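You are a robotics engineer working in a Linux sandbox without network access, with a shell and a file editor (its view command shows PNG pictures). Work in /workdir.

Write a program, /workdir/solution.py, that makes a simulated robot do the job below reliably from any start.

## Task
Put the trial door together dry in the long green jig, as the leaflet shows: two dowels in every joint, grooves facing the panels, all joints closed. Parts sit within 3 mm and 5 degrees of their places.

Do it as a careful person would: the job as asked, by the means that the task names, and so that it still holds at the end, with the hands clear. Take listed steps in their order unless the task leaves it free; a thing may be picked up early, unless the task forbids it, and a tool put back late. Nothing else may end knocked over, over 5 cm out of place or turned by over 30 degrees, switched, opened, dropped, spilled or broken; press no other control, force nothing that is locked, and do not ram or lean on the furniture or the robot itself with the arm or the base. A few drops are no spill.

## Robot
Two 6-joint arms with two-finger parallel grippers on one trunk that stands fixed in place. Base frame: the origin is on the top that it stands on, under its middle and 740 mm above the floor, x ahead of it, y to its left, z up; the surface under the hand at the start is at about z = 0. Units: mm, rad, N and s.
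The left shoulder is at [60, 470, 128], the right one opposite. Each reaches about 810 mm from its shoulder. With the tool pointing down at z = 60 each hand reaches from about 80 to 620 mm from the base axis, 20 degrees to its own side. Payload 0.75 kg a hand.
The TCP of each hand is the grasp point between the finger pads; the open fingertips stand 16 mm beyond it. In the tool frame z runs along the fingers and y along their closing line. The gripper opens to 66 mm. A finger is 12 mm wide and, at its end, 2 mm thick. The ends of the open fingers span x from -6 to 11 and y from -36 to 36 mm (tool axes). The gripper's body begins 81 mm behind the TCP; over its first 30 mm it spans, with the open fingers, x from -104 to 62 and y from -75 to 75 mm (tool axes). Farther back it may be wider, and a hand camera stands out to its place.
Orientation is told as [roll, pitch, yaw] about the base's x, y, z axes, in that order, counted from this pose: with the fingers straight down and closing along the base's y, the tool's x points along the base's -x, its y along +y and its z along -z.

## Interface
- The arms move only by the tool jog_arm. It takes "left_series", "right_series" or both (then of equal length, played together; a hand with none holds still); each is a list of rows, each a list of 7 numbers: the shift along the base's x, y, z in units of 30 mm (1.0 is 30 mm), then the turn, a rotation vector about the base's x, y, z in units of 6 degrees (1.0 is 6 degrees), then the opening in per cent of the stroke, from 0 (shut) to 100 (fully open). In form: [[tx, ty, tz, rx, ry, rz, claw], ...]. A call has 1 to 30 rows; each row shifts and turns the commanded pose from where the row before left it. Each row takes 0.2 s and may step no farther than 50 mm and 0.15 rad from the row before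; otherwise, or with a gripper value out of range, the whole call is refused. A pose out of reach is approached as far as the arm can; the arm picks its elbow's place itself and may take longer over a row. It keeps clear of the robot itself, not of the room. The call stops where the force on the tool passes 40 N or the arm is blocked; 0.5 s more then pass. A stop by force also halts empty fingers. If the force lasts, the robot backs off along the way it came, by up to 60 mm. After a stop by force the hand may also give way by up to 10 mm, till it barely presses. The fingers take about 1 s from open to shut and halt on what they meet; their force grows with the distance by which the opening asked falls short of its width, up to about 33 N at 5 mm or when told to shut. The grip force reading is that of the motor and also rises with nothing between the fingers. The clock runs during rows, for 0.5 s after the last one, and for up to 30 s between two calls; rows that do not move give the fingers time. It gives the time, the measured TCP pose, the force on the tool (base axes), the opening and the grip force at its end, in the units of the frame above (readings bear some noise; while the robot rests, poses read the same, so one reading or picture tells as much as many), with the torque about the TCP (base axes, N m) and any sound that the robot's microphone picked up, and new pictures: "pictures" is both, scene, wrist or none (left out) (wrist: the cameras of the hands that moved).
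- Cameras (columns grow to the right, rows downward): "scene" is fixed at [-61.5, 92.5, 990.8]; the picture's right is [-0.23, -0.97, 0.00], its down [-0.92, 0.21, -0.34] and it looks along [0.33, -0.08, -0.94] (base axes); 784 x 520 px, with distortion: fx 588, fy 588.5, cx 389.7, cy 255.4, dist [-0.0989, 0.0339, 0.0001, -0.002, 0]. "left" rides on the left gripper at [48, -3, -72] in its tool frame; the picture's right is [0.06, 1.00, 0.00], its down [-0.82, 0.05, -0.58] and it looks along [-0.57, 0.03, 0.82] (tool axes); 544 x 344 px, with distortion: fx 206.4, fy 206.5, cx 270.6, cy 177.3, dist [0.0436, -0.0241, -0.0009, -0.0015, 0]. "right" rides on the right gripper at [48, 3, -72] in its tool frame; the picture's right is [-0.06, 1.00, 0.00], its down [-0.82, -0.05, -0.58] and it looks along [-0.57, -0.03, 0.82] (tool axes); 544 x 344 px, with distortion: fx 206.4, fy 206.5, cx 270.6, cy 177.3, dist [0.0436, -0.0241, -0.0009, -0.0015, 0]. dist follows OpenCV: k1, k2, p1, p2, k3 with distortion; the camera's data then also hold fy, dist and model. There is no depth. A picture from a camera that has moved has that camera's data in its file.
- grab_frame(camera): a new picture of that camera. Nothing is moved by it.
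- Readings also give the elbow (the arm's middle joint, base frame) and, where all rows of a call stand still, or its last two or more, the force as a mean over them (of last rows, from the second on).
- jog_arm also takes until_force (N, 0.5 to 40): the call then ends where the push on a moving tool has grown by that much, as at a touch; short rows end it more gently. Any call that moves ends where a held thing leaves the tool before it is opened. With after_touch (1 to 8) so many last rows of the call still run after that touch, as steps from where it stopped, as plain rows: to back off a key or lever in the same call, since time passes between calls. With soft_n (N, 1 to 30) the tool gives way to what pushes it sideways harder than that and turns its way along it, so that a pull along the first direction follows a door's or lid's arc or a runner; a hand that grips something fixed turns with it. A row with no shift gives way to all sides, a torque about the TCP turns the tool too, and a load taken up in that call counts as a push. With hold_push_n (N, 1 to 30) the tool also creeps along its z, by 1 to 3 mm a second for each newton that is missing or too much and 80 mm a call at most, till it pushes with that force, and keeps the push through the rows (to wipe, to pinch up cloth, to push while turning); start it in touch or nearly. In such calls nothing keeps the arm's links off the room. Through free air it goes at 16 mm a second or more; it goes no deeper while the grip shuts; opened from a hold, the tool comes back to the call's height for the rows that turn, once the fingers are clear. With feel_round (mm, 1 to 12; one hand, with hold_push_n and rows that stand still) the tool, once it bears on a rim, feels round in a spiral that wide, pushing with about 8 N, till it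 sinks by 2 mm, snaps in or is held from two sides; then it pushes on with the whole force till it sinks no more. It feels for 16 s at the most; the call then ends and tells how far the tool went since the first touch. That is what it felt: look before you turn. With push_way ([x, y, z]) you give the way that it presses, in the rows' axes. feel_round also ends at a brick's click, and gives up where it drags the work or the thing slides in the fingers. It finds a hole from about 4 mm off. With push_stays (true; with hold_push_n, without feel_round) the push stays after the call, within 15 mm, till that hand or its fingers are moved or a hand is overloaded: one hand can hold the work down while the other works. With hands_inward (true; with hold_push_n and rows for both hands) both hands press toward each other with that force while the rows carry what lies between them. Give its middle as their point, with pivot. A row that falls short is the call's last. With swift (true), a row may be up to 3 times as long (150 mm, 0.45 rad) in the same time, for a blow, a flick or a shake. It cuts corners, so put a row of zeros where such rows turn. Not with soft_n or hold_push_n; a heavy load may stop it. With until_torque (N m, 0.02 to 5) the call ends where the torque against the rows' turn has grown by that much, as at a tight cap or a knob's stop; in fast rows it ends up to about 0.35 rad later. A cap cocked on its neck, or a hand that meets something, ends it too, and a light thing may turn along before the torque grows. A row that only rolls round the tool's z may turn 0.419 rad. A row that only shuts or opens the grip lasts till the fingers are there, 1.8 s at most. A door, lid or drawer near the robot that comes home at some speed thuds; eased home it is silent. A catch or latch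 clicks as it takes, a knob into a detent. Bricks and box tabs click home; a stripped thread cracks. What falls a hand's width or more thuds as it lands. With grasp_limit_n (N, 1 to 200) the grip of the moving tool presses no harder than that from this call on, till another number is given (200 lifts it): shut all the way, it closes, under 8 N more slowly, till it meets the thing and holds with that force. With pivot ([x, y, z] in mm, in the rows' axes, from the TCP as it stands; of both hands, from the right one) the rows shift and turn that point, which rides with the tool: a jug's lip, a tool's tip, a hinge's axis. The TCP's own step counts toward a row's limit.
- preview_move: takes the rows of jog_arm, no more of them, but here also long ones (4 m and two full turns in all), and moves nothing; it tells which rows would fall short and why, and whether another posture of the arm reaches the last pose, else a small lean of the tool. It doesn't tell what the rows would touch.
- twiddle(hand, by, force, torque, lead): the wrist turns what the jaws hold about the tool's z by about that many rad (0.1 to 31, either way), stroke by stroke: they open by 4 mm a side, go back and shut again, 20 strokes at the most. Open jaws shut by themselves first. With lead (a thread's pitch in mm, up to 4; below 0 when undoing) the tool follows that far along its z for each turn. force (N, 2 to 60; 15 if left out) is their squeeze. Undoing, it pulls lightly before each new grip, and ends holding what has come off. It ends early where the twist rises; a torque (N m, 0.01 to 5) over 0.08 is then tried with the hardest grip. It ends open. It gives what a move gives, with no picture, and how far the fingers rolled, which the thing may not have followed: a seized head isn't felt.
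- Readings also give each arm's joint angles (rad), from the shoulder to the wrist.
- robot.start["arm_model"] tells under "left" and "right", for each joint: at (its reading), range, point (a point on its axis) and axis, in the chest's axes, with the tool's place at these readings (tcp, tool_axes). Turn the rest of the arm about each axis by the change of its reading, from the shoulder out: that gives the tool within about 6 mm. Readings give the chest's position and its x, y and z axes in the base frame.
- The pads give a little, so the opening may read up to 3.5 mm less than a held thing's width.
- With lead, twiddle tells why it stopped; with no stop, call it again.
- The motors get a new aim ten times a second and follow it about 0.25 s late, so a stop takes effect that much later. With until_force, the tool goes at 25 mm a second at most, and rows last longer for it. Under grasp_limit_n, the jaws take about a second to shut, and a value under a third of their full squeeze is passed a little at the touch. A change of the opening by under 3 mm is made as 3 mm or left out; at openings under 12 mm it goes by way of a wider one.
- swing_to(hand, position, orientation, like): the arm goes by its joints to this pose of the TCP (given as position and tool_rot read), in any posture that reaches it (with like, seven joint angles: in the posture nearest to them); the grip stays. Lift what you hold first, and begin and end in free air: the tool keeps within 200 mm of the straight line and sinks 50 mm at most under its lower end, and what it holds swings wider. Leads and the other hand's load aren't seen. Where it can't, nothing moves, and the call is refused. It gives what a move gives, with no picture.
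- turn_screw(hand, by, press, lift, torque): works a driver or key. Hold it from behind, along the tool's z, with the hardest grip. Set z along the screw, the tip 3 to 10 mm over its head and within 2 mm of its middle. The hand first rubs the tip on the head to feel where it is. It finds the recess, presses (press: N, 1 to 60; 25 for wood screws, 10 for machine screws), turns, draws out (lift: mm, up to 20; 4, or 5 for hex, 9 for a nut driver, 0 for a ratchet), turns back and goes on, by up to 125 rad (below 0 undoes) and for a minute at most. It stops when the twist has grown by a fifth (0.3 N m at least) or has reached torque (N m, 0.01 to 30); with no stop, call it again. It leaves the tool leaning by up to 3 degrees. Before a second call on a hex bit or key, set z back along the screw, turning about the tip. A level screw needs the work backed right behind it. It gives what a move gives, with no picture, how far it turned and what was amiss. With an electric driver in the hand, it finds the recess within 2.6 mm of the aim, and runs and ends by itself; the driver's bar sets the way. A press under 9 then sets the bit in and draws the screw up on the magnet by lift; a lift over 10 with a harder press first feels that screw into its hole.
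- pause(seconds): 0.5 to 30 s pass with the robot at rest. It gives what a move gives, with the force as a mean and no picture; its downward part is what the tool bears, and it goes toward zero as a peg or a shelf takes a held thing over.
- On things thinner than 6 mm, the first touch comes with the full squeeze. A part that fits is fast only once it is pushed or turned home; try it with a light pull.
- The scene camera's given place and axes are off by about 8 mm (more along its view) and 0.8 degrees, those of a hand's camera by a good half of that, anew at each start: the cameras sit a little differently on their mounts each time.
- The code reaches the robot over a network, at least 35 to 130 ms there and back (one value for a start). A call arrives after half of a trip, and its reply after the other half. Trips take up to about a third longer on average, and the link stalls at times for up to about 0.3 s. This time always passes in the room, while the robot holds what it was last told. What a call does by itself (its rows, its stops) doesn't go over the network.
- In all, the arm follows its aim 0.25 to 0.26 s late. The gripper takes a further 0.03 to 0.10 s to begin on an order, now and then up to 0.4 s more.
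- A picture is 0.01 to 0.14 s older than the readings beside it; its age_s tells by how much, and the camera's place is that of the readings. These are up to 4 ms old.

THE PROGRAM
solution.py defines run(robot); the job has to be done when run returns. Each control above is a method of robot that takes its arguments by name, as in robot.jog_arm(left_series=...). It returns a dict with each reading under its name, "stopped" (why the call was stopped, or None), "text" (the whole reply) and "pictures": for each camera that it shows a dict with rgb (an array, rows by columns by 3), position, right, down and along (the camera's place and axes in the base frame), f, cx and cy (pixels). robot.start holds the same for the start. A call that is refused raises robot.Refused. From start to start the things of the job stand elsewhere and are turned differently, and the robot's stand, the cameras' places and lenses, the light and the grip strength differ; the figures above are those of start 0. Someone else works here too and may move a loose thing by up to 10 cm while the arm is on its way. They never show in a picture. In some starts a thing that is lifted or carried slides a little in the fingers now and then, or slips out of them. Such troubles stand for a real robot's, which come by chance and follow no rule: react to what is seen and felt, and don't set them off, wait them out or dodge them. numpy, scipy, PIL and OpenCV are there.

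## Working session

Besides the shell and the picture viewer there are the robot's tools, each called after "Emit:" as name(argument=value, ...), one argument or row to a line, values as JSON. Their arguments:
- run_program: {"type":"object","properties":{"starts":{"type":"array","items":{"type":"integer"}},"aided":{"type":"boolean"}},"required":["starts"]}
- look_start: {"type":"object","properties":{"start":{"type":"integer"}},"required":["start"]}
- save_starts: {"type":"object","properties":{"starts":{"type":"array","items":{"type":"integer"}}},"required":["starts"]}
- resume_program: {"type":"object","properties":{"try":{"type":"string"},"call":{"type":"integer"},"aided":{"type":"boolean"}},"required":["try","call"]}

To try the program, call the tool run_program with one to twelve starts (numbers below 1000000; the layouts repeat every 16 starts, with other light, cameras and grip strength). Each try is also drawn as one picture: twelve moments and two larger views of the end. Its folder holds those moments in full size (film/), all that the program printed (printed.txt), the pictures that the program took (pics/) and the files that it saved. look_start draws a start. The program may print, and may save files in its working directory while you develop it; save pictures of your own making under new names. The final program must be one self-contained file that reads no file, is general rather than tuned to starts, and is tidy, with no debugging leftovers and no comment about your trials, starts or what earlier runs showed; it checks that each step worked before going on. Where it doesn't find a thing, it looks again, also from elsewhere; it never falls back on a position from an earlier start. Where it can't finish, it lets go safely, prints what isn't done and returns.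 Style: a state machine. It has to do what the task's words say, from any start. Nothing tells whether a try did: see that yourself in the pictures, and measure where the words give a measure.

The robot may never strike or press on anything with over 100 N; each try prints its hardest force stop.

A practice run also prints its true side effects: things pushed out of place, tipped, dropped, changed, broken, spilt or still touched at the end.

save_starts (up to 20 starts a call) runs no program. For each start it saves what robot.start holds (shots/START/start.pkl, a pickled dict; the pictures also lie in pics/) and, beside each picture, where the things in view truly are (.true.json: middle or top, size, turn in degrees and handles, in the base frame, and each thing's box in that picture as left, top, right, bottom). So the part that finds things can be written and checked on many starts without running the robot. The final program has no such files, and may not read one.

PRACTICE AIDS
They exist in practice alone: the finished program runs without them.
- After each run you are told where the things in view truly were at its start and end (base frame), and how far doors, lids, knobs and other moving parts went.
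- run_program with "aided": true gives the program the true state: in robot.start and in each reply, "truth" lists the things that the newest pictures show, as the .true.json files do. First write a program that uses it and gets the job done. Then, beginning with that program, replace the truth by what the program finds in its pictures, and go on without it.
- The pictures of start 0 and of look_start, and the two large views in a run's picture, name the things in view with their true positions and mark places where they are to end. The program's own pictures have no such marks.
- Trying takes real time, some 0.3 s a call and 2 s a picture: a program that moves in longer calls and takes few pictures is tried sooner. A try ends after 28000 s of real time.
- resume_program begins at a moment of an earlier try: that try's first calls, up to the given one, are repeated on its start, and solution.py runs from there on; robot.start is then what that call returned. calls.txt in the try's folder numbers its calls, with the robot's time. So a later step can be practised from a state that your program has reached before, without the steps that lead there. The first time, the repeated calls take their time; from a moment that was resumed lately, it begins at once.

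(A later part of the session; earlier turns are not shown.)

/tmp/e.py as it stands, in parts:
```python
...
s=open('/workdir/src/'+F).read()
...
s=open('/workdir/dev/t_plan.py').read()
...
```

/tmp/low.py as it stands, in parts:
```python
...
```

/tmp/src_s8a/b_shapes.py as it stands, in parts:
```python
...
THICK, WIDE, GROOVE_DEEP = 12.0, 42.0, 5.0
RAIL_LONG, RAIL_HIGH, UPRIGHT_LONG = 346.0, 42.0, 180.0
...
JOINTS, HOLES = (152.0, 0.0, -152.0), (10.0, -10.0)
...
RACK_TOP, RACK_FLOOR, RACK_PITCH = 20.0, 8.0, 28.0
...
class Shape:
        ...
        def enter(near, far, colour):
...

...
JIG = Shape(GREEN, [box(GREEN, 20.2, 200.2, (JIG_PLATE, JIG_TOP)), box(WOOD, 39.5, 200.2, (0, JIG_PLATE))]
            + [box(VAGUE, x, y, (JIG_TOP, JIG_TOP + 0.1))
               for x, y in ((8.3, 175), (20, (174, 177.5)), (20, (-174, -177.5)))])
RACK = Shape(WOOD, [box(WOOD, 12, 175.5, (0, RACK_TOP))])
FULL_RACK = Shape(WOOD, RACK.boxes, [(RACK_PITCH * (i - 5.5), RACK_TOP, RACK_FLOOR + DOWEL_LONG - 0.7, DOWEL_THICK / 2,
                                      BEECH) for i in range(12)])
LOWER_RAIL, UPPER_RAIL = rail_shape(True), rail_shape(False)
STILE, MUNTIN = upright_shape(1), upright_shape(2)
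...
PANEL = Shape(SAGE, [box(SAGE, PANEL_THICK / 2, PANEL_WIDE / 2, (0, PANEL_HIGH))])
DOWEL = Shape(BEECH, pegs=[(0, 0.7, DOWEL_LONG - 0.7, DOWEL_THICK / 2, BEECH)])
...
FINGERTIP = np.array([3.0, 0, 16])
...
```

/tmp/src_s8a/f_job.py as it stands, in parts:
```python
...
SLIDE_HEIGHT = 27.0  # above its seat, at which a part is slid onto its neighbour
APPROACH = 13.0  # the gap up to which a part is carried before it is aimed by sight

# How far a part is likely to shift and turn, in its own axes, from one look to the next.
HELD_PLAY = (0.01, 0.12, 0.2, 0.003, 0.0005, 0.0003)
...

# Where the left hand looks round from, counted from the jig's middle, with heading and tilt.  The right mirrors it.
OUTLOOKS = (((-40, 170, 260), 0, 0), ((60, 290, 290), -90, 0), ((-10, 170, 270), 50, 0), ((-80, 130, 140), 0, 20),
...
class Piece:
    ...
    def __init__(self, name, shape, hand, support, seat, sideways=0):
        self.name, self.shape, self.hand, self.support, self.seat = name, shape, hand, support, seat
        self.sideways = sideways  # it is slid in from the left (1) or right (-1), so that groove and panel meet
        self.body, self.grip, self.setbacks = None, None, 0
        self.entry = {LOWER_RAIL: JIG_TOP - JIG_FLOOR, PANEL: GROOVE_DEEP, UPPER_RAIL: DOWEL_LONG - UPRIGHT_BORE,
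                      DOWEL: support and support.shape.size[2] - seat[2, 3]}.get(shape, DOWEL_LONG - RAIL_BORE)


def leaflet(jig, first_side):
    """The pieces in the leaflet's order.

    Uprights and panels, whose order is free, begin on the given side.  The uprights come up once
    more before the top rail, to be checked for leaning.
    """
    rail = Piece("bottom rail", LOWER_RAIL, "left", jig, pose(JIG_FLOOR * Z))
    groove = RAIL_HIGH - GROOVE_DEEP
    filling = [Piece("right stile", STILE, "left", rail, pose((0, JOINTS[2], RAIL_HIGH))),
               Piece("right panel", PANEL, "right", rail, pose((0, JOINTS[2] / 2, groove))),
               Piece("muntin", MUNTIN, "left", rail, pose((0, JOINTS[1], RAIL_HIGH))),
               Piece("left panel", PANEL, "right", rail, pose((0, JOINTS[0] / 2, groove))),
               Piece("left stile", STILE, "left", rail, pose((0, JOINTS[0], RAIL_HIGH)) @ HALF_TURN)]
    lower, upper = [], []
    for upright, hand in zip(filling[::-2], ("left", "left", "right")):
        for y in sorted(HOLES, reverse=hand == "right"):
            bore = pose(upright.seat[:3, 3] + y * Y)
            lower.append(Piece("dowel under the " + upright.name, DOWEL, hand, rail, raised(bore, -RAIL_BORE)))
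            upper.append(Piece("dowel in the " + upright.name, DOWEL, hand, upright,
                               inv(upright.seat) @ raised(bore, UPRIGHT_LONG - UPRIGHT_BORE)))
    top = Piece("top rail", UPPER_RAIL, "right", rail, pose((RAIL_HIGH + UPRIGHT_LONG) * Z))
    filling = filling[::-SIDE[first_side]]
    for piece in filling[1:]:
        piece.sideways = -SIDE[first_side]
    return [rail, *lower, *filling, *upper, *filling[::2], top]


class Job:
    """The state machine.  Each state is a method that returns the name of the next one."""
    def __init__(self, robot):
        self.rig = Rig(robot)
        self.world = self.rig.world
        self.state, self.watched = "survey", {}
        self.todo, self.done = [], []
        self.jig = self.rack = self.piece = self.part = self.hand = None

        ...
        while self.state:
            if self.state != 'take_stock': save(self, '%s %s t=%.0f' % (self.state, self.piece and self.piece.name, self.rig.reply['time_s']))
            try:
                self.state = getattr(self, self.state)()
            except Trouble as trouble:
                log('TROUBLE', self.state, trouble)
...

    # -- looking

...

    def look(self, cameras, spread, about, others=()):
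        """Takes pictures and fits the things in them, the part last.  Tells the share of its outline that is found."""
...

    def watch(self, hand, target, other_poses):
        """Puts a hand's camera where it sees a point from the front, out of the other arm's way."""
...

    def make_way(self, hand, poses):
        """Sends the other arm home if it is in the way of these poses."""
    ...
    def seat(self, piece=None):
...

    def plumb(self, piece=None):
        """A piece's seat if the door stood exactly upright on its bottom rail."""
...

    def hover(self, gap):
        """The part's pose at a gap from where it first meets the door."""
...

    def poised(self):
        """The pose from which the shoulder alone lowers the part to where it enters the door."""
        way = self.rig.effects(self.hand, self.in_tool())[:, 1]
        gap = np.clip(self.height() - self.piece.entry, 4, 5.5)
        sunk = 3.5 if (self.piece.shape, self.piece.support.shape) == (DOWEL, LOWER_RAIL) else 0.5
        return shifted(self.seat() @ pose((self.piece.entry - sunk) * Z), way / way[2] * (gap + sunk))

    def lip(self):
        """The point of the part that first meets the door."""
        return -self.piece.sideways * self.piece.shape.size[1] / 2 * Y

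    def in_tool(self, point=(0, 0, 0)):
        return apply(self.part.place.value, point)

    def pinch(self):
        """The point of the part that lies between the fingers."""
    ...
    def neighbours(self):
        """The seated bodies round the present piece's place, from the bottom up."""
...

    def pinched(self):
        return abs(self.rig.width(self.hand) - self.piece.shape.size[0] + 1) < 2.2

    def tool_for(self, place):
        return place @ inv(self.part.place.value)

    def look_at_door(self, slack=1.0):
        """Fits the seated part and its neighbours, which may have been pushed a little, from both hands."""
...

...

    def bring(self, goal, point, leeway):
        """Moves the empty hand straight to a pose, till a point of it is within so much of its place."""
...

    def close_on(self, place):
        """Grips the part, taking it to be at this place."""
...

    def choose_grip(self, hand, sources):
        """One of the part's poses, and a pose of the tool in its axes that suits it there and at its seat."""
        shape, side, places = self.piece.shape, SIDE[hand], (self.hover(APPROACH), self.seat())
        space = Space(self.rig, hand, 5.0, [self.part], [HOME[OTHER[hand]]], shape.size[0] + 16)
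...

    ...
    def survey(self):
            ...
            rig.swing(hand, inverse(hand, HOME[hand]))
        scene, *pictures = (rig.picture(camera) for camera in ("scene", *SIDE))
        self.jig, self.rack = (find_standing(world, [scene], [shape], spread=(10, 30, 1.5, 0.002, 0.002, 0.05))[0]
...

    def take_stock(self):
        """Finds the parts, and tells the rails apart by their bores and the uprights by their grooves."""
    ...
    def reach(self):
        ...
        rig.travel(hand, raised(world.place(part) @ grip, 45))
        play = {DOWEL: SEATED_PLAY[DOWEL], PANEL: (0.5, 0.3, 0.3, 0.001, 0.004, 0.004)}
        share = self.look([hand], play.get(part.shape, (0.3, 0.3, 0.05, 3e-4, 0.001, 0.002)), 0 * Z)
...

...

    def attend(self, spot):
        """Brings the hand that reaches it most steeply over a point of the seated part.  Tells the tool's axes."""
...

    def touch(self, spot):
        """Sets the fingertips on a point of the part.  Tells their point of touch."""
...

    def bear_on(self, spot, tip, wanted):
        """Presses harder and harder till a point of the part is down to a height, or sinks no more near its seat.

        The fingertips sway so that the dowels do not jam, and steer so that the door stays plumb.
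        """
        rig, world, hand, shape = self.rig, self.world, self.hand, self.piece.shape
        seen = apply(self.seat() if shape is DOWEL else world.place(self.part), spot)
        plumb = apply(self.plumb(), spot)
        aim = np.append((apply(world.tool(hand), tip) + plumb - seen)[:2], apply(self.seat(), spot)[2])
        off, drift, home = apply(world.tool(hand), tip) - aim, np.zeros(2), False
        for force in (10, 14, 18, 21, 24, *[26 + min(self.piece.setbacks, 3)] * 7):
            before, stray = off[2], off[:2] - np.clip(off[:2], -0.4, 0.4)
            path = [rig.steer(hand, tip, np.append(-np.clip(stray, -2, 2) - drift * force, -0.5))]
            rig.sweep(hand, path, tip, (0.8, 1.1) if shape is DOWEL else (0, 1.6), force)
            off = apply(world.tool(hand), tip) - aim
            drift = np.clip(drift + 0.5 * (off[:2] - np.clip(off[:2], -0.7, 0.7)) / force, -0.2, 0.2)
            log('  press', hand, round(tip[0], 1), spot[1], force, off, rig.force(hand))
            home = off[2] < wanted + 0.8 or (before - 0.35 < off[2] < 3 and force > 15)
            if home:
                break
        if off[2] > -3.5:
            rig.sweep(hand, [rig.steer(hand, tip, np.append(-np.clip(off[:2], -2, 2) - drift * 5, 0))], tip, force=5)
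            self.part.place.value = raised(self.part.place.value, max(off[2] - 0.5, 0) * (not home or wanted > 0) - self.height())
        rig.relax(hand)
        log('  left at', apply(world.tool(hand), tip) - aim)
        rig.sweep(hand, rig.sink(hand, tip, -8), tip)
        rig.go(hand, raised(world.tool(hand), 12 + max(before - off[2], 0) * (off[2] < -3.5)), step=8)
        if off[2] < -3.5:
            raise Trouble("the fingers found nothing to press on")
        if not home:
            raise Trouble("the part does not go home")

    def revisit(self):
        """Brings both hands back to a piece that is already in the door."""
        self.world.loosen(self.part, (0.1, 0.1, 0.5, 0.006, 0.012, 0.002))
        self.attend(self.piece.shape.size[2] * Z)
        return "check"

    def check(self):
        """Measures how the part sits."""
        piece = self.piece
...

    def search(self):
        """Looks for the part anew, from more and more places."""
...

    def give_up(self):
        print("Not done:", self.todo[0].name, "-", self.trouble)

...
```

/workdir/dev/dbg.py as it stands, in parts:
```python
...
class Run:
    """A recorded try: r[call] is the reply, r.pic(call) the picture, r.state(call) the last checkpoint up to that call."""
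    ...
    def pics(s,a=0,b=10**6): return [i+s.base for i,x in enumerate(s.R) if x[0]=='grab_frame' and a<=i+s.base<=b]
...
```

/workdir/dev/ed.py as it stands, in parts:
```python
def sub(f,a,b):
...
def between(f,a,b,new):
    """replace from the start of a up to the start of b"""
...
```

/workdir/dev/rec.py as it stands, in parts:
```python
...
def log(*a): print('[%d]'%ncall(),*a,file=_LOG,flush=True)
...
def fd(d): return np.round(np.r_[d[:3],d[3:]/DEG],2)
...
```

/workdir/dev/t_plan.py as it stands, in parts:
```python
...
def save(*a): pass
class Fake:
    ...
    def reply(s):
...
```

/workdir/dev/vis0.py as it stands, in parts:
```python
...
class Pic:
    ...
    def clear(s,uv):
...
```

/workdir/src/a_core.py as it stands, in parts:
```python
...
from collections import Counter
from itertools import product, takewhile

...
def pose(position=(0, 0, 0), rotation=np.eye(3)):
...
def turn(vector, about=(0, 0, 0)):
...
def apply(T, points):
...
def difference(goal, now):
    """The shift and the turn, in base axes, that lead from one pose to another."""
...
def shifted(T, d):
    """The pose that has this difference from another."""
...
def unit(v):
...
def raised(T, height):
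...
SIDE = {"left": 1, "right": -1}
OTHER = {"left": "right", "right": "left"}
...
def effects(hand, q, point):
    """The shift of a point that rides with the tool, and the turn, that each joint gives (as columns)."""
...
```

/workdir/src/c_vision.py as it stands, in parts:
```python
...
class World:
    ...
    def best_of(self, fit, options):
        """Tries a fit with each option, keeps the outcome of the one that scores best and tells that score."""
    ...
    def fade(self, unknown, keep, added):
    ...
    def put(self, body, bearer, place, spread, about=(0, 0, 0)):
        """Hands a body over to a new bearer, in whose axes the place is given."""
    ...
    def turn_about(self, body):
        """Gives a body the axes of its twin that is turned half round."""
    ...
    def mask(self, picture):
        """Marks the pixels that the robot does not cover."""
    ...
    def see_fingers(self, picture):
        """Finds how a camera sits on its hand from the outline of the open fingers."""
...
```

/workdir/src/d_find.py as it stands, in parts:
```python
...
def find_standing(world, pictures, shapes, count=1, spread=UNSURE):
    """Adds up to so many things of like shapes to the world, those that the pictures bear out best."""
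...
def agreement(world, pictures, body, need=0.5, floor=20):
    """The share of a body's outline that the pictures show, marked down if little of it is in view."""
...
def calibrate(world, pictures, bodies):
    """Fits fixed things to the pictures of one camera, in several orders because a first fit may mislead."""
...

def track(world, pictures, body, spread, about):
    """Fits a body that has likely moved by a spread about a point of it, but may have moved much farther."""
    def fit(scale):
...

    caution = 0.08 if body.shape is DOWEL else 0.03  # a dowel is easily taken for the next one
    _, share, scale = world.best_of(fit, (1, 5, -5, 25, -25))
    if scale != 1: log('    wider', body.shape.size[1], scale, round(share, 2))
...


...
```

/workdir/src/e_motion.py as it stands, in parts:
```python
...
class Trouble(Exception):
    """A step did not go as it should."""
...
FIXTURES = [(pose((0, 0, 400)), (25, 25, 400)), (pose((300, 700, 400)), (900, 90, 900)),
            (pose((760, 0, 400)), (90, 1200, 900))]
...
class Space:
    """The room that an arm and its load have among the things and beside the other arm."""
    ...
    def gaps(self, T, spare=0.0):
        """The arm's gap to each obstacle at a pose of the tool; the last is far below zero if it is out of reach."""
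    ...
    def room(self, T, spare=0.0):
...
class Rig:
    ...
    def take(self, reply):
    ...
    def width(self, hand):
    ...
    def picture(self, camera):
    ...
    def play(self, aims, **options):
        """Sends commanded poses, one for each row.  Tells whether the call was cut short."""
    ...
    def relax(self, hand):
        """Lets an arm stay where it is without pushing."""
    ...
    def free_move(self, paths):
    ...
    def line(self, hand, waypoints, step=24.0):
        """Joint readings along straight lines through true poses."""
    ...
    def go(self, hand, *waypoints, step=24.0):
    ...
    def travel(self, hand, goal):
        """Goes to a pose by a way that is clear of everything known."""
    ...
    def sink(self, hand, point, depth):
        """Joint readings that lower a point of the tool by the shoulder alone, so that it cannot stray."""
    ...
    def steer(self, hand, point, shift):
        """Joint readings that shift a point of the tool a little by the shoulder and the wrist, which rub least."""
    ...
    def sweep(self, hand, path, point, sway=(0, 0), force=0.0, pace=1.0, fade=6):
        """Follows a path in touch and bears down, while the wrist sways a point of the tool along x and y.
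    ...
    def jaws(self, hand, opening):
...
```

```bash
cd /workdir && python3 dev/low.py 029 'dowel' | cut -c1-230 | awk 'NR%2==0' | head -45; python3 dev/low.py 029 'rail|panel' | cut -c1-230 | head -30
```

```text
1:141 dutls| (-0.7 0.2) 11.9 11.8 p10.8 p9.5 p5.5 p1.1 p0.9
1:225 dutm| (0.2 1.2) 11.7 7.4 p10.6 p9.9 p0.9 p0.6
1:350 dutrs| (0.1 0.7) 12.6 10.4 p7.7 p2.3 p0.4
1:782 ditls| (1.2 -0.7) 17.2 12.2 p1.4 p1.1 p0.9
1:876 ditm| (-0.4 -0.8) 17.5 15.4 p4.2 p-7.6 p-0.8
1:975 ditrs| (0.9 1.3) 18.1 17.4 p7.5 p-9.4 p0.2
12:123 dutls| (-0.5 0.3) 13.0 12.9 p12.9 p11.6 p9.0 p3.2 p1.1 p1.0
12:208 dutm| (1.3 0.7) 12.3 11.6 p9.9 p9.3 p2.9 p0.4
12:287 dutrs| (0.3 0.3) 13.2 11.9 p6.9 p1.4 p1.5
13:115 dutls| (0.1 -0.3) 12.7 12.7 p11.3 p8.4 p4.0 p1.7 p1.6
13:234 dutm| (-1.4 1.6) 13.3 10.2 p11.3 p11.3 p11.2 p11.1 p11.1 p10.9 p10.9 p11.0 p10.9 p11.1 p10.9 p10.9 p10.7 p10.9 p10.7 p10.7 p10.9 p10.8 p10.4 p10.2 p10.4 p10.5
15:127 dutls| (-0.1 -0.6) 13.6 13.4 13.3 13.1 p13.4 p10.8 p5.7 p1.1 p1.4
15:214 dutm| (-0.0 0.1) 11.4 11.1 p11.2 p1.5 p1.0 p1.0
15:289 dutrs| (-0.4 0.5) 12.6 12.4 p11.6 p5.8 p3.2 p1.4 p1.0 p1.0
3:85 dutls| (0.6 0.5) 12.6 12.6 p11.7 p8.8 p3.5 p0.5
3:164 dutm| (-0.4 1.0) 14.6 12.1 p10.7 p9.8 p9.6 p9.5 p9.5 p0.5
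3:242 dutrs| (0.0 -0.4) 12.1 11.5 p10.5 p9.4 p4.5 p1.1 p1.0
4:76 dutls| (-0.1 -0.2) 12.8 12.9 p13.3 p10.3 p9.6 p4.2 p2.0 p1.9
4:174 dutm| (0.3 -0.2) 12.8 12.8 p10.8 p5.8 p1.0 p1.1
4:270 dutrs| (0.2 0.2) 12.6 11.8 p10.3 p8.0 p2.5 p1.8 p1.3 p1.4
5:85 dutls| (0.3 -1.1) 13.6 12.5 p10.8 p6.9 p1.0 p0.9
5:166 dutm| (-0.3 0.3) 12.0 11.9 p9.5 p4.1 p0.5
5:237 dutrs| (0.1 0.7) 13.7 12.4 p9.8 p2.8 p1.1 p1.1
6:81 dutls| (0.5 -0.9) 13.2 12.2 p12.1 p9.2 p6.7 p1.9 p1.6
6:172 dutm| (-0.5 -0.4) 12.9 11.9 p11.3 p9.4 p5.1 p1.4 p1.2
6:255 dutrs| (0.5 0.4) 12.5 12.3 p10.9 p7.6 p1.6 p1.4
6:886 ditls| (0.4 -0.3) 17.4 13.2 p0.6
6:972 ditm| (0.7 -1.3) 19.2 18.3 15.5 p14.6 p13.6 p13.1 p12.5 p9.8 p8.0 p0.2
6:1095 ditrs| (1.0 1.1) 19.2 18.9 16.5 p16.4 p15.2 p14.1 p13.1 p11.5 p0.8 p0.2
7:86 dutls| (-0.1 -0.5) 13.3 13.3 13.0 p10.5 p4.6 p1.6 p1.5
7:171 dutm| (0.2 -0.3) 14.2 12.3 p11.7 p5.2 p1.1 p0.8
8:82 dutls| (0.3 -0.9) 12.5 12.5 p10.7 p6.1 p1.5 p1.4
8:166 dutm| (0.0 -1.0) 12.5 12.3 p11.1 p8.9 p2.4 p1.0 p0.9
0:51 br| (0.6 -0.5) 22.6 15.1 u13.1 u12.9 R13.9 u13.3 R11.2 u10.8 R11.4 u10.8 R14.3 u14.0 R13.8 u13.6 R14.1
1:54 br| (-0.3 0.8) 20.1 13.4 u1.8 u-0.3 R-0.1
1:499 lp| (-1.3 -0.2) 2.1 1.2 R-0.6
1:627 rp| (-0.3 0.9) 4.7 2.3 u0.8 R-1.6
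1:1179 tr| (0.3 0.1) 21.9 20.9 15.5 -1.1 p-22.0 p-22.9 p-22.6
12:50 br| (0.3 1.2) 18.9 13.2 u5.7 u-0.4 R-0.0
12:428 lp| (-0.2 -0.9) 5.0 1.9 u1.5 R-1.1
12:591 rp| (-0.8 1.7) 6.8 2.7 u1.4 R-1.2
13:50 br| (1.1 -1.1) 23.7 15.0 u1.9 u2.1 R-0.2
15:47 br| (-0.6 -0.1) 20.5 10.4 u0.6 R-0.2
15:714 rp| (2.4 1.6) 12.6 12.2 11.7 11.6
2:50 br| (-0.3 -0.0) 21.9 15.4 u8.3 u-1.4 R-0.1
3:50 br| (0.4 0.7) 20.0 12.8 u3.0 u0.0 R-0.1
3:384 rp| (-0.2 0.6) 2.9 1.3 R0.6
3:536 lp| (-0.3 -0.2) 6.1 3.0 u1.7 u0.5 R1.0
4:49 br| (0.4 1.2) 19.1 14.8 u7.6 u0.5 R-0.1
5:50 br| (-0.1 0.6) 20.9 16.7 u10.7 u-0.1 R-0.0
5:410 lp| (0.4 -1.9) 1.7 -9.5 R-8.6
6:51 br| (0.0 -0.9) 23.4 19.0 u8.1 u0.1 R-0.1
6:434 lp| (-0.4 0.5) 5.5 1.1 R1.1
6:786 rp| (-0.1 0.1) 1.2 0.7 R-0.7
7:55 br| (0.0 0.6) 22.2 17.3 u12.1 u0.5 R-0.0
8:51 br| (0.2 0.5) 20.0 14.4 u5.5 u-0.2 R-0.1
```

```bash
cd /workdir && cp -r src /tmp/src_s9a && cat > /tmp/e1.py <<'EOF'
exec(open('/workdir/dev/ed.py').read())
F='f_job.py'
between(F,'# How far a part is likely to shift and turn','# Where the left hand looks round','''# How far a part is likely to shift and turn, in its own axes: in the fingers between two looks, and off its seat.
HELD_PLAY = np.array([0.003, 0.12, 0.2, 0.003, 1e-4, 1e-4])
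SEATED_PLAY = {LOWER_RAIL: (0.2, 0.5, 0.05, 1e-4, 1e-4, 3e-4), DOWEL: (0.1, 0.1, 0.5, 0.01, 0.01, 1e-4),
               STILE: (0.15, 0.15, 0.25, 0.005, 0.008, 0.004), MUNTIN: (0.15, 0.15, 0.25, 0.005, 0.008, 0.004),
               PANEL: (0.3, 1, 0.4, 0.003, 0.008, 0.003), UPPER_RAIL: (1.2, 0.6, 0.8, 0.004, 0.008, 0.004)}

# The state that mends it when a state goes wrong, and how often a state is entered for one piece at the most.
REMEDIES = {"take_stock": "survey", "choose": "search", "reach": "search", "grasp": "let_go", "hoist": "carry",
            "slide": "back_off", "poise": "back_off", "lower": "lift", "push": "lift", "clasp": "let_go",
            "press": "revisit", "check": "regrip", "regrip": "let_go", "straighten": "let_go"}
PATIENCE = {"poise": 30, "lower": 30, "lift": 30, "check": 14}

''')
sub(F,'''        self.body, self.grip, self.setbacks = None, None, 0
''','''        self.body = self.grip = None
''')
sub(F,'''def leaflet(jig, first_side):''','''def next_aim(likeliest, misses, spread):
    """The offset from its seat at which a part is likeliest to enter, after it has not at these."""
    offsets = likeliest + np.mgrid[-16:17, -16:17, -8:9].reshape(3, -1).T * np.divide(spread, 4)
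    odds = (1 + norm((offsets - likeliest) / spread, axis=1) ** 2 / 3) ** -2.5
    for miss in misses:
        odds *= 1 - 0.85 * np.exp(-norm(offsets - miss, axis=1) ** 2)
    return offsets[odds.argmax()]


def leaflet(jig, first_side):''')
sub(F,'''        piece.sideways = -SIDE[first_side]
''','''        piece.sideways = -SIDE[first_side]
    for panel in filling[1::2]:
        panel.seat[1, 3] += 0.7 * SIDE[first_side]
''')
between(F,'        self.state, self.watched = "survey", {}','    # -- looking','''        self.state, self.trouble, self.visits = "survey", None, Counter()
        self.todo, self.done, self.misses, self.pictures, self.watched = [], [], [], [], {}
        self.jig = self.rack = self.piece = self.part = self.hand = None

    def run(self):
        while self.state:
            self.visits[self.state] += 1
            if self.visits[self.state] > PATIENCE.get(self.state, 7):
                self.state = "give_up"
            if self.state != 'take_stock': save(self, '%s %s t=%.0f' % (self.state, self.piece and self.piece.name, self.rig.reply['time_s']))
            try:
                self.state = getattr(self, self.state)()
            except (Trouble, self.rig.robot.Refused) as trouble:
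                log('TROUBLE', self.state, trouble)
                lost = self.holding() and not self.pinched()
                self.state, self.trouble = "let_go" if lost else REMEDIES.get(self.state, self.state), str(trouble)

''')
between(F,'    def look(self, cameras','    def watch(','''    def look(self, cameras, seated=()):
        """Takes pictures, and fits the jig, the rack and these seated bodies to them."""
        pictures = [self.rig.picture(camera) for camera in cameras]
        shares = [agreement(self.world, pictures, body) for body in (self.jig, self.rack)]
        shares += [self.refit(pictures, body) for body in seated]
        log('  look', np.round(shares, 2))
        return pictures

    def refit(self, pictures, body):
        """Fits a seated body, which may have been pushed a little.  Tells the share of its outline that is found."""
        steady = body.shape in (LOWER_RAIL, DOWEL)
        return track(self.world, pictures, body, np.divide(SEATED_PLAY[body.shape], 4), steady=steady)

''')
between(F,'    def plumb(self','    def hover(','')
between(F,'    def poised(self','    def lip(','''    def poised(self):
        """The pose from which the shoulder alone lowers the part to where it is likeliest to enter the door."""
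        piece, way = self.piece, self.rig.effects(self.hand, self.in_tool())[:, 1]
        gap = np.clip(self.height() - piece.entry, 4, 5.5)
        sunk = 3.5 if (piece.shape, piece.support.shape) == (DOWEL, LOWER_RAIL) else 0.5
        lean, half = np.zeros(3), piece.shape.size[1] / 2
        if piece.shape is UPPER_RAIL:
            lean[:2] = np.mean([apply(self.world.place(p.body) - self.seat(p), UPRIGHT_LONG * Z)[:2]
                                for p in self.done[-3:]], 0)
        x, y, ends = next_aim(lean, self.misses, (0.9, 0.6 if half > WIDE else 0.9, half / 300))
        aim = shifted(self.seat(), np.array([x, y, piece.entry - sunk, 0, 0, ends / half]))
        return shifted(aim, way / way[2] * (gap + sunk))

''')
between(F,'    def pinched(self','    def tool_for(','''    def holding(self):
        return self.part is not None and self.part.bearer == self.hand

    def pinched(self):
        return abs(self.rig.width(self.hand) - self.piece.shape.size[0] + 1) < 2.2

''')
between(F,'    def look_at_door(','    def bring(','''    def look_at_door(self):
        """Fits the seated part and its neighbours, from both hands."""
        share = self.refit(self.look([OTHER[self.hand], self.hand], self.neighbours()), self.part)
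        log('  look door', round(share, 2)); save(self)
        return share

    def look_at_load(self, slack=1.0, alone=False):
        """Fits the held part, which may have slid in the fingers."""
        if not self.pinched():
            raise Trouble("the part has left the hand")
        pictures = self.look([self.hand]) if alone else self.look([OTHER[self.hand], self.hand], self.neighbours())
        share = track(self.world, pictures, self.part, slack * HELD_PLAY, self.pinch())
        log('  look load', round(share, 2)); save(self)
        if self.piece.shape is UPPER_RAIL: log('  tops', [apply(self.world.place(p.body) - self.seat(p), UPRIGHT_LONG * Z) for p in self.done[-3:]])

    def nudge(self, goal, point, limits):
        """Moves the part unseen till it should be within limits of a pose."""
        for attempt in range(8):
            if (np.abs(self.miss(goal(), point)) < np.multiply(limits, 1 + 0.06 * attempt)).all():
                return
            self.rig.nudge(self.hand, self.tool_for(goal()), self.in_tool(point), limits)
            log('   nudge', fd(self.miss(goal(), point)))

    def settle(self, goal, point, leeway):
        """Moves the part till it is seen near a pose, which is reckoned anew after each look."""
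        _, long, high = self.piece.shape.size
        limits = np.r_[leeway, 1.5, np.minimum((min(3 / long, 2.5 / high), 2.5 / high, 1.1 / long), 0.025)]
        for attempt in range(5):
            self.nudge(goal, point, limits)
            self.look_at_load()
            log('  align', fd(self.miss(goal(), point)))
            if (np.abs(self.miss(goal(), point)) < limits * (1.2 + 0.15 * attempt)).all():
                return
        if norm(self.miss(goal(), point)[:2]) > 2.5:
            raise Trouble("the part cannot be brought into line")

''')
between(F,'    def choose_grip(','        shape, side, places','''    def grip_top(self):
        """Closes the fingers on the seated part's top, where it would be if the part stood plumb."""
        top = self.piece.shape.size[2] * Z
        axes = self.attend(top)
        place = raised(self.seat(), self.height())
        self.piece.grip = inv(place) @ pose(apply(place, top - 12 * Z), axes) @ pose(-FINGERTIP)
        self.rig.jaws(self.hand, self.piece.shape.size[0] + 20)
        self.close_on(place)

    def choose_grip(self, hand, sources):
        """One of the part's poses, and a pose of the tool in its axes that suits it there and at its seat."""
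''')
between(F,'        scene, *pictures = (rig.picture','    def take_stock(','''        pictures, world.bodies = [rig.picture(camera) for camera in ("scene", *SIDE)], []
        for shape in (JIG, RACK):
            if not find_standing(world, pictures[:self.visits["survey"]], [shape], 1, (10, 30, 3, 0.003, 0.003, 0.05)):
                raise Trouble("the jig or the dowel rack is not seen")
        self.jig, self.rack = fixed = list(world.bodies)
        for body in fixed:
            if world.place(body)[0, 0] < 0:
                world.turn_about(body)
        place, self.rack.shape = world.place(self.jig), FULL_RACK
        world.put(self.rack, self.jig, inv(place) @ world.place(self.rack), (2, 10, 2, 0.003, 0.003, 0.01))
        world.put(self.jig, None, place, (18, 18, 2, 0.003, 0.003, 0.02))
        for outlooks in zip(*map(self.outlooks, SIDE)):
            rig.free_move({hand: rig.line(hand, [outlook]) for hand, outlook in zip(SIDE, outlooks)})
            pictures += [rig.picture(hand) for hand in SIDE]
        for views in (pictures[3::2], pictures[4::2]):
            world.see_fingers(views[0])
            score = calibrate(world, [world.mask(view) for view in views], fixed)
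            log('calibrated', round(score, 2))
            if score < 0.55:
                raise Trouble("a hand's camera does not find the jig")
        eye = world.scene.value[:3, 3]
        sights = [unit(T[:3, 3] - eye) for T in (place, world.place(self.jig))]
        world.scene.value = turn(np.cross(*sights), eye) @ world.scene.value
        world.fade(world.scene, 0.0, np.diag(np.square([8, 8, 14, 0.012, 0.012, 0.012])))
        self.pictures = [world.mask(picture) for picture in pictures if picture.told[2, 3] > 300]

        def shift_rack(count):  # the row of dowels also fits a place or two along
            self.rack.place.value = self.rack.place.value @ pose(count * RACK_PITCH * Y)
            return agreement(world, self.pictures[1:], self.rack, need=np.inf), count

        shift = world.best_of(shift_rack, range(-2, 3))
        score = calibrate(world, pictures[:1], fixed)
        log('rack', shift, 'scene', round(score, 2))
        rig.take(rig.reply)
        return "take_stock"

''')
between(F,'        play = {DOWEL: SEATED_PLAY[DOWEL]','    def attend(','''        play = {DOWEL: (0.01, 0.01, 0.01, 1e-4, 1e-4, 0), PANEL: (0.5, 0.3, 0.3, 0.001, 0.004, 0.004)}
        share = track(world, self.look([hand]), part, play.get(part.shape, (0.3, 0.3, 0.05, 3e-4, 0.001, 0.002)))
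        log('  look part', round(share, 2)); save(self)
        if share < (0.2 if part.shape is DOWEL else 0.55):
            raise Trouble("the part is not where it was")
        return "grasp"

    def grasp(self):
        self.close_on(self.world.place(self.part))
        return "hoist"

    def hoist(self):
        """Lifts the part straight out of its holder, and clear of the leaflet."""
        rig, hand = self.rig, self.hand
        start, space = self.world.tool(hand), Space(rig, hand)
        for up in range(55, 200, 15):
            if space.gaps(raised(start, up))[:len(FIXTURES)].min() > 10 or space.room(raised(start, up + 15)) < -100:
                break
        rig.go(hand, raised(start, 36), step=6)
        rig.go(hand, raised(start, up))
        self.look_at_load(2, alone=True)
        log('  held', up, fd(difference(self.piece.grip @ self.part.place.value, np.eye(4))))
        return "carry"

    def carry(self):
        """Takes the part to the door, and the other hand to where it can watch."""
        poses = [self.tool_for(self.hover(APPROACH)), self.tool_for(self.seat())]
        self.make_way(self.hand, poses)
        self.rig.travel(self.hand, poses[0])
        self.rig.relax(self.hand)
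        self.watch(OTHER[self.hand], apply(self.hover(0), self.lip() / 2), poses)
        self.look_at_load(2)
        log('  held', fd(difference(self.piece.grip @ self.part.place.value, np.eye(4))))
        return "slide" if self.piece.sideways else "poise"

    def slide(self):
        """Slides the part's lower end onto its neighbour; as the hand goes on, the upper end follows."""
        rig, hand, lip = self.rig, self.hand, self.lip()
        lifted, top = pose(SLIDE_HEIGHT * Z), lip + 150 * Z
        aside = pose((0, 0, 2.5, -2.5, 0, 5, -5)[self.visits["slide"] - 1] * X)

        def check_lip():
            self.look_at_load(3)
            log('  slid', fd(self.miss(self.seat() @ lifted, lip)), fd(self.miss(self.seat() @ lifted, top))[:2], rig.force(hand))
            if self.piece.sideways * self.miss(self.seat(), lip)[1] > 2:
                raise Trouble("the panel does not find the groove")

        self.settle(lambda: aside @ self.hover(5), lip, (0.9, 1.5))
        path = rig.line(hand, [self.tool_for(aside @ self.hover(-9))], step=0.25)
        rig.sweep(hand, path, self.in_tool(lip), (2.8, 0), pace=0.5)
        log('  slid blind', fd(self.miss(self.seat() @ lifted, lip)), rig.force(hand))
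        check_lip()
        goal = self.seat() @ lifted @ turn(0.6 * self.miss(self.seat())[3] * X, top)
        rig.sweep(hand, rig.line(hand, [self.tool_for(goal @ pose(unit(lip)))], step=0.7), self.in_tool(top), (1, 0))
        check_lip()
        return "poise"

    def poise(self):
        """Aims the part at its seat."""
        leeways = {LOWER_RAIL: (0.8, 0.8), UPPER_RAIL: (0.35, 0.6), PANEL: (0.8, 0.9), DOWEL: (0.4, 0.4)}
        self.settle(self.poised, 0 * Z, leeways.get(self.piece.shape, (0.5, 0.5)))
        return "lower"

    def lower(self):
        """Lowers the part onto the door, and bears on it and rocks it there to make it enter."""
        rig, hand, piece = self.rig, self.hand, self.piece
        rig.sweep(hand, rig.sink(hand, self.in_tool(), self.height() - piece.entry + 3), self.in_tool())
        log('  lower', fd(self.miss(self.seat())), rig.force(hand))
        self.misses.append(self.miss(self.seat())[[0, 1, 5]] * (1, 1, piece.shape.size[1] / 2))
        for sway, force in ((0, 6), (1.2, 4.5)):
            rig.sweep(hand, rig.sink(hand, self.in_tool(), 0.5), self.in_tool(), (sway, sway), force)
            log('  lower', sway, fd(self.miss(self.seat())), rig.force(hand))
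            if self.height() < piece.entry - 1.8:
                return "push"
        raise Trouble("the part does not enter")

    def push(self):
        """Pushes the part on as far as the grip allows, and sees that it has not just slid in the fingers."""
        rig, hand, shape = self.rig, self.hand, self.piece.shape
        if shape is DOWEL:
            rig.sweep(hand, rig.sink(hand, FINGERTIP, 0.5), FINGERTIP, force=8)
        for _ in range(4 * (shape is not DOWEL)):
            before = self.height()
            if before < 1.5:
                break
            path = rig.line(hand, [self.tool_for(raised(self.seat(), max(before - 4, 0)))], step=1)
            rig.sweep(hand, path, FINGERTIP, (0, 1 if shape is PANEL else 2), 4 if shape is PANEL else 7)
            log('  pushed', fd(self.miss(self.seat())), fd(self.miss(self.seat(), self.pinch()))[:2], rig.force(hand))
            if self.height() > before - 1:
                break
        rig.relax(hand)
        if shape is not DOWEL:
            self.look_at_load(3)
            log('  seen', fd(self.miss(self.seat())))
            if not -3 < self.height() < self.piece.entry - 1:
                raise Trouble("the part does not enter")
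        if shape in (STILE, MUNTIN, UPPER_RAIL):
            self.stand_plumb()
        return "release"

    def stand_plumb(self):
        self.nudge(lambda: raised(self.seat(), self.height()), self.pinch(), (0.5, 0.5, 3, 0.05, 0.05, 0.05))

    def release(self):
        rig, world, hand, piece = self.rig, self.world, self.hand, self.piece
        height, spread = max(self.height(), 0), np.array(SEATED_PLAY[piece.shape])
        rig.jaws(hand, piece.shape.size[0] + 14)
        if piece.shape is not DOWEL:
            spread[2:5] += 2, 0.005, 0.003
        world.put(self.part, piece.support.body, raised(piece.seat, height), spread)
        piece.body = self.part
        rig.go(hand, raised(world.tool(hand), 20 if piece.shape is DOWEL else 34), step=10)
        if piece.shape is DOWEL and piece.support.shape is not LOWER_RAIL:
            self.look_at_door()
            log('  stands', fd(self.miss(self.seat())), fd(difference(self.world.place(piece.support.body), self.seat(piece.support))))
        if piece.shape is UPPER_RAIL and height > piece.entry - GROOVE_DEEP:
            return "clasp"
        return "press" if piece.shape is DOWEL else "check"

    def clasp(self):
        """Shuts the fingers over the top rail and each stile, which brings the two flush, and draws the rail on."""
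        rig, world = self.rig, self.world
        for y in JOINTS[::2]:
            axes, hand = self.attend(np.array([0, y, RAIL_HIGH])), self.hand
            log('  ends', [round(self.miss(self.seat(), v * Y)[2], 1) for v in JOINTS], fd(self.miss(self.seat())))
            rig.jaws(hand, THICK + 20)
            self.bring(pose(apply(self.seat(), 0.95 * y * Y - 7 * Z), axes) @ pose(-FINGERTIP), FINGERTIP, (0.7, 2, 1.5))
            rig.jaws(hand, 0.0)
            log('  width', rig.width(hand), apply(inv(self.seat()) @ world.tool(hand), FINGERTIP))
            rig.sweep(hand, rig.sink(hand, FINGERTIP, 2), FINGERTIP, (0, 1.5), 14)
            log('  clasped', apply(inv(self.seat()) @ world.tool(hand), FINGERTIP), rig.force(hand))
            rig.relax(hand)
            rig.jaws(hand, THICK + 20)
            rig.go(hand, raised(world.tool(hand), 90), step=12)
            self.look_at_door()
            log('  ends', [round(self.miss(self.seat(), v * Y)[2], 1) for v in JOINTS], fd(self.miss(self.seat())))
        return "press"

    def press(self):
        """Presses the part home with the fingertips; the top rail is walked down by its ends in turn."""
        shape, steps = self.piece.shape, [(0, 0)]
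        if shape is UPPER_RAIL:
            heights = [height for height in (10, 7.5, 4, 0, 0) if height < max(self.height() - 1, 1)]
            steps = zip(cycle(JOINTS[::-2]), heights)
        for y, height in steps:
            top = np.array([0, y, shape.size[2]])
            self.bear_on(top, self.touch(top), height)
        return "check"

''')
between(F,'    def bear_on(','    def search(','''    def bear_on(self, spot, tip, wanted):
        """Presses harder and harder till a point of the part is down to a height, or sinks no more near its seat.

        The fingertips sway so that the dowels do not jam, and steer so that the door stays plumb.
        """
        rig, world, hand, shape = self.rig, self.world, self.hand, self.piece.shape
        lean = self.miss(self.seat(), spot)[:2] * (shape is not DOWEL)
        aim = np.append(apply(world.tool(hand), tip)[:2] - lean, apply(self.seat(), spot)[2])
        off, (stray, drift), home = apply(world.tool(hand), tip) - aim, np.zeros((2, 2)), False
        hardest = 25 + min(self.visits["press"], 4)
        for force in (10, 14, 18, 21, 24, *[hardest] * (9 if shape is UPPER_RAIL else 5)):
            before = off[2]
            path = [rig.steer(hand, tip, np.append(-np.clip(stray, -2, 2) - drift * force, -0.5))]
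            rig.sweep(hand, path, tip, {DOWEL: (0.8, 1.1), UPPER_RAIL: (0, 2.5)}.get(shape, (0, 1.6)), force)
            off = apply(world.tool(hand), tip) - aim
            stray = off[:2] - np.clip(off[:2], -0.4, 0.4)
            drift = np.clip(drift + 0.5 * (off[:2] - lean - np.clip(off[:2] - lean, -0.7, 0.7)) / force, -0.2, 0.2)
            lean = lean - np.clip(lean, -2, 2)
            log('  press', hand, round(tip[0], 1), spot[1], force, off, rig.force(hand))
            home = off[2] < wanted + 0.8 or (before - 0.35 < off[2] < 3 and force > 15)
            if home:
                break
        if off[2] > -3.5:
            rig.sweep(hand, [rig.steer(hand, tip, np.append(-np.clip(off[:2], -2, 2) - drift * 5, 0))], tip, force=5)
            sunk = self.miss(self.seat(), spot)[2] - max(off[2] - 0.5, 0) * (not home or wanted > 0)
            change = turn(-X * sunk / (2 * spot[1]), -spot * Y) if spot[1] else pose(-sunk * Z)
            self.part.place.value = self.part.place.value @ change
        rig.relax(hand)
        log('  left at', apply(world.tool(hand), tip) - aim)
        rig.sweep(hand, rig.sink(hand, tip, -8), tip)
        rig.go(hand, raised(world.tool(hand), 12 + max(before - off[2], 0) * (off[2] < -3.5)), step=8)
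        if off[2] < -3.5:
            raise Trouble("the fingers found nothing to press on")
        if not home:
            raise Trouble("the part does not go home")

    def revisit(self):
        """Brings both hands back to a piece that is already in the door."""
        self.attend(self.piece.shape.size[2] * Z)
        return "check"

    def check(self):
        """Measures how the part sits, and ticks the piece off if it is home and plumb."""
        piece, shape = self.piece, self.piece.shape
        share = 1 if shape is DOWEL else self.look_at_door()
        off = self.miss(self.seat(), shape.size[2] * Z)
        log('  RESULT', piece.name, fd(off), round(share, 2))
        if share < 0.4 or off[2] < -3:
            raise Trouble("the part is not seen in its place")
        if piece not in self.done and off[2] + abs(off[3]) * shape.size[1] / 2 > (2.5 if shape is PANEL else 1.8):
            self.trouble = "the part is not home"
            beside_bore = (shape, piece.support.shape) == (DOWEL, LOWER_RAIL) and abs(off[2] - 10.3) < 1.3
            if beside_bore or shape in (LOWER_RAIL, PANEL):
                raise Trouble(self.trouble)
            return "press"
        leeway = 1.0 if piece in self.done else 1.5 if shape is UPPER_RAIL else 2.0
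        if shape in (STILE, MUNTIN, UPPER_RAIL) and max(abs(off[:2])) > leeway + 0.5 * self.visits["straighten"]:
            self.trouble = "the part leans"
            return "straighten"
        self.done.append(self.todo.pop(0))
        self.visits, self.misses = Counter(), []
        rail = self.done[0]
        rail.seat[1, 3] = rail.body.place.value[1, 3]
        for seated in self.done:
            self.world.put(seated.body, seated.support.body, seated.seat.copy(), SEATED_PLAY[seated.shape])
        return "choose"

    def straighten(self):
        """Grips the part's top and rocks it, less and less, about where it stands plumb."""
        self.grip_top()
        rig, hand = self.rig, self.hand
        self.look_at_load(2)
        self.stand_plumb()
        sway = (min(4.5 + 1.5 * self.visits["straighten"], 9), 2)
        rig.sweep(hand, [self.world.q[hand]], FINGERTIP, sway, 6, pace=0.6, fade=48)
        rig.relax(hand)
        log('  rocked', fd(self.miss(self.seat(), self.pinch())))
        self.stand_plumb()
        return "release"

    # -- states that mend

    def lift(self):
        """Lifts the part just off the door, to be aimed anew."""
        self.rig.relax(self.hand)
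        self.rig.go(self.hand, raised(self.world.tool(self.hand), self.piece.entry + 6 - self.height()), step=3)
        self.look_at_load(3)
        return "back_off" if self.visits["lift"] % 8 == 0 else "poise"

    def back_off(self):
        """Takes the part off the door the way it came."""
        tool, goal = self.world.tool(self.hand), self.tool_for(self.hover(APPROACH))
        self.rig.go(self.hand, raised(tool, goal[2, 3] - tool[2, 3]), goal, step=4)
        return "carry"

    def regrip(self):
        """Takes hold again of a part that sits amiss."""
        self.grip_top()
        return "lift"

    def let_go(self):
        """Opens the hand and draws it back."""
        rig, world, hand, piece = self.rig, self.world, self.hand, self.piece
        if piece.body and self.holding():
            return "release"
        rig.jaws(hand, piece.shape.size[0] + 20)
        rig.go(hand, raised(world.tool(hand), 90 if piece.body and piece.shape is UPPER_RAIL else 45), step=10)
        return "revisit" if piece.body else "search"

''')
sub(F,'''        print("Not done:", self.todo[0].name, "-", self.trouble)''','''        print("Not done:", self.todo and self.todo[0].name, "-", self.trouble)''')
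sub('a_core.py','import product,','import cycle, product,')
sub('d_find.py','''def track(world, pictures, body, spread, about):
    """Fits a body that has likely moved by a spread about a point of it, but may have moved much farther."""''','''def track(world, pictures, body, spread, about=(0, 0, 0), steady=False):
    """Fits a body that has likely moved by a spread about a point of it; unless it is steady, maybe much farther."""''')
sub('d_find.py','world.best_of(fit, (1, 5, -5, 25, -25))','world.best_of(fit, (1,) if steady else (1, 5, -5, 25, -25))')
EOF
python3 /tmp/e1.py && python3 dev/mk.py dev/go.py && ls runs | awk -F_ '{print $1}' | uniq -c | tail -12; ls runs | grep '^028\|^029'
```

```text
      1 021
      1 022
      1 023
      2 024
      2 025
      2 026
     12 027
     12 028
     12 029
      2 030
      6 031
      6 032
028_start0
028_start1
028_start10
028_start11
028_start2
028_start3
028_start4
028_start5
028_start6
028_start7
028_start8
028_start9
029_start0
029_start1
029_start12
029_start13
029_start15
029_start2
029_start3
029_start4
029_start5
029_start6
029_start7
029_start8
```

```bash
cd /workdir && cat dev/par2 && cat > dev/t_survey.py <<'EOF'
"""t_survey.py run... : replays the recorded calls through the survey"""
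exec(open('/workdir/dev/dbg.py').read())
import os
S=[]
def log(*a):
    if os.environ.get('V'): print(*a)
    if a[0] in('calibrated','rack'): S.append(' '.join(str(np.round(x,2)) if not isinstance(x,str) else x[:4] for x in a))
def save(*a): pass
class Replay:
    Refused=KeyError
    def __init__(s,r): s.r=r; s.start=r[0]; s.pics=r.pics(); s.n=0
    def grab_frame(s,camera):
        s.n=s.pics.pop(0); assert camera in s.r[s.n]['pictures']; return s.r[s.n]
    def __getattr__(s,k): return lambda **kw: s.r[s.pics[0]]
for name in sys.argv[1:]:
    t0=time.time(); j=Job(Replay(Run(name))); S.clear()
    while j.state!='choose': j.visits[j.state]+=1; j.state=getattr(j,j.state)()
    w=j.world; J=inv(w.place(j.jig)); names={v:k for k,v in globals().items() if isinstance(v,Shape)}
    print(name,'%.0fs'%(time.time()-t0),np.round(w.place(j.jig)[:2,3]),*S,' '.join('%s%s'%(names[b.shape][:3],np.round((J@w.place(b))[:2,3]).astype(int)) for b in w.bodies[1:] if b.shape is not DOWEL),flush=True)
EOF
time dev/par2 dev/t_survey.py $(ls runs | grep '^029') 028_start9 028_start10 028_start11 028_start0
```

```text
#!/bin/bash
# par2 script args... : splits the args over two cores
export OMP_NUM_THREADS=1 OPENBLAS_NUM_THREADS=1
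s=$1; shift
python3 $s $(printf '%s\n' "$@" | awk 'NR%2') > /tmp/o1 2>&1 & python3 $s $(printf '%s\n' "$@" | awk 'NR%2==0') > /tmp/o2 2>&1; wait; cat /tmp/o1 /tmp/o2
Still running in the background as job /tmp/bash_jobs.1000/c0108a22fd79 (pid 10606).
```

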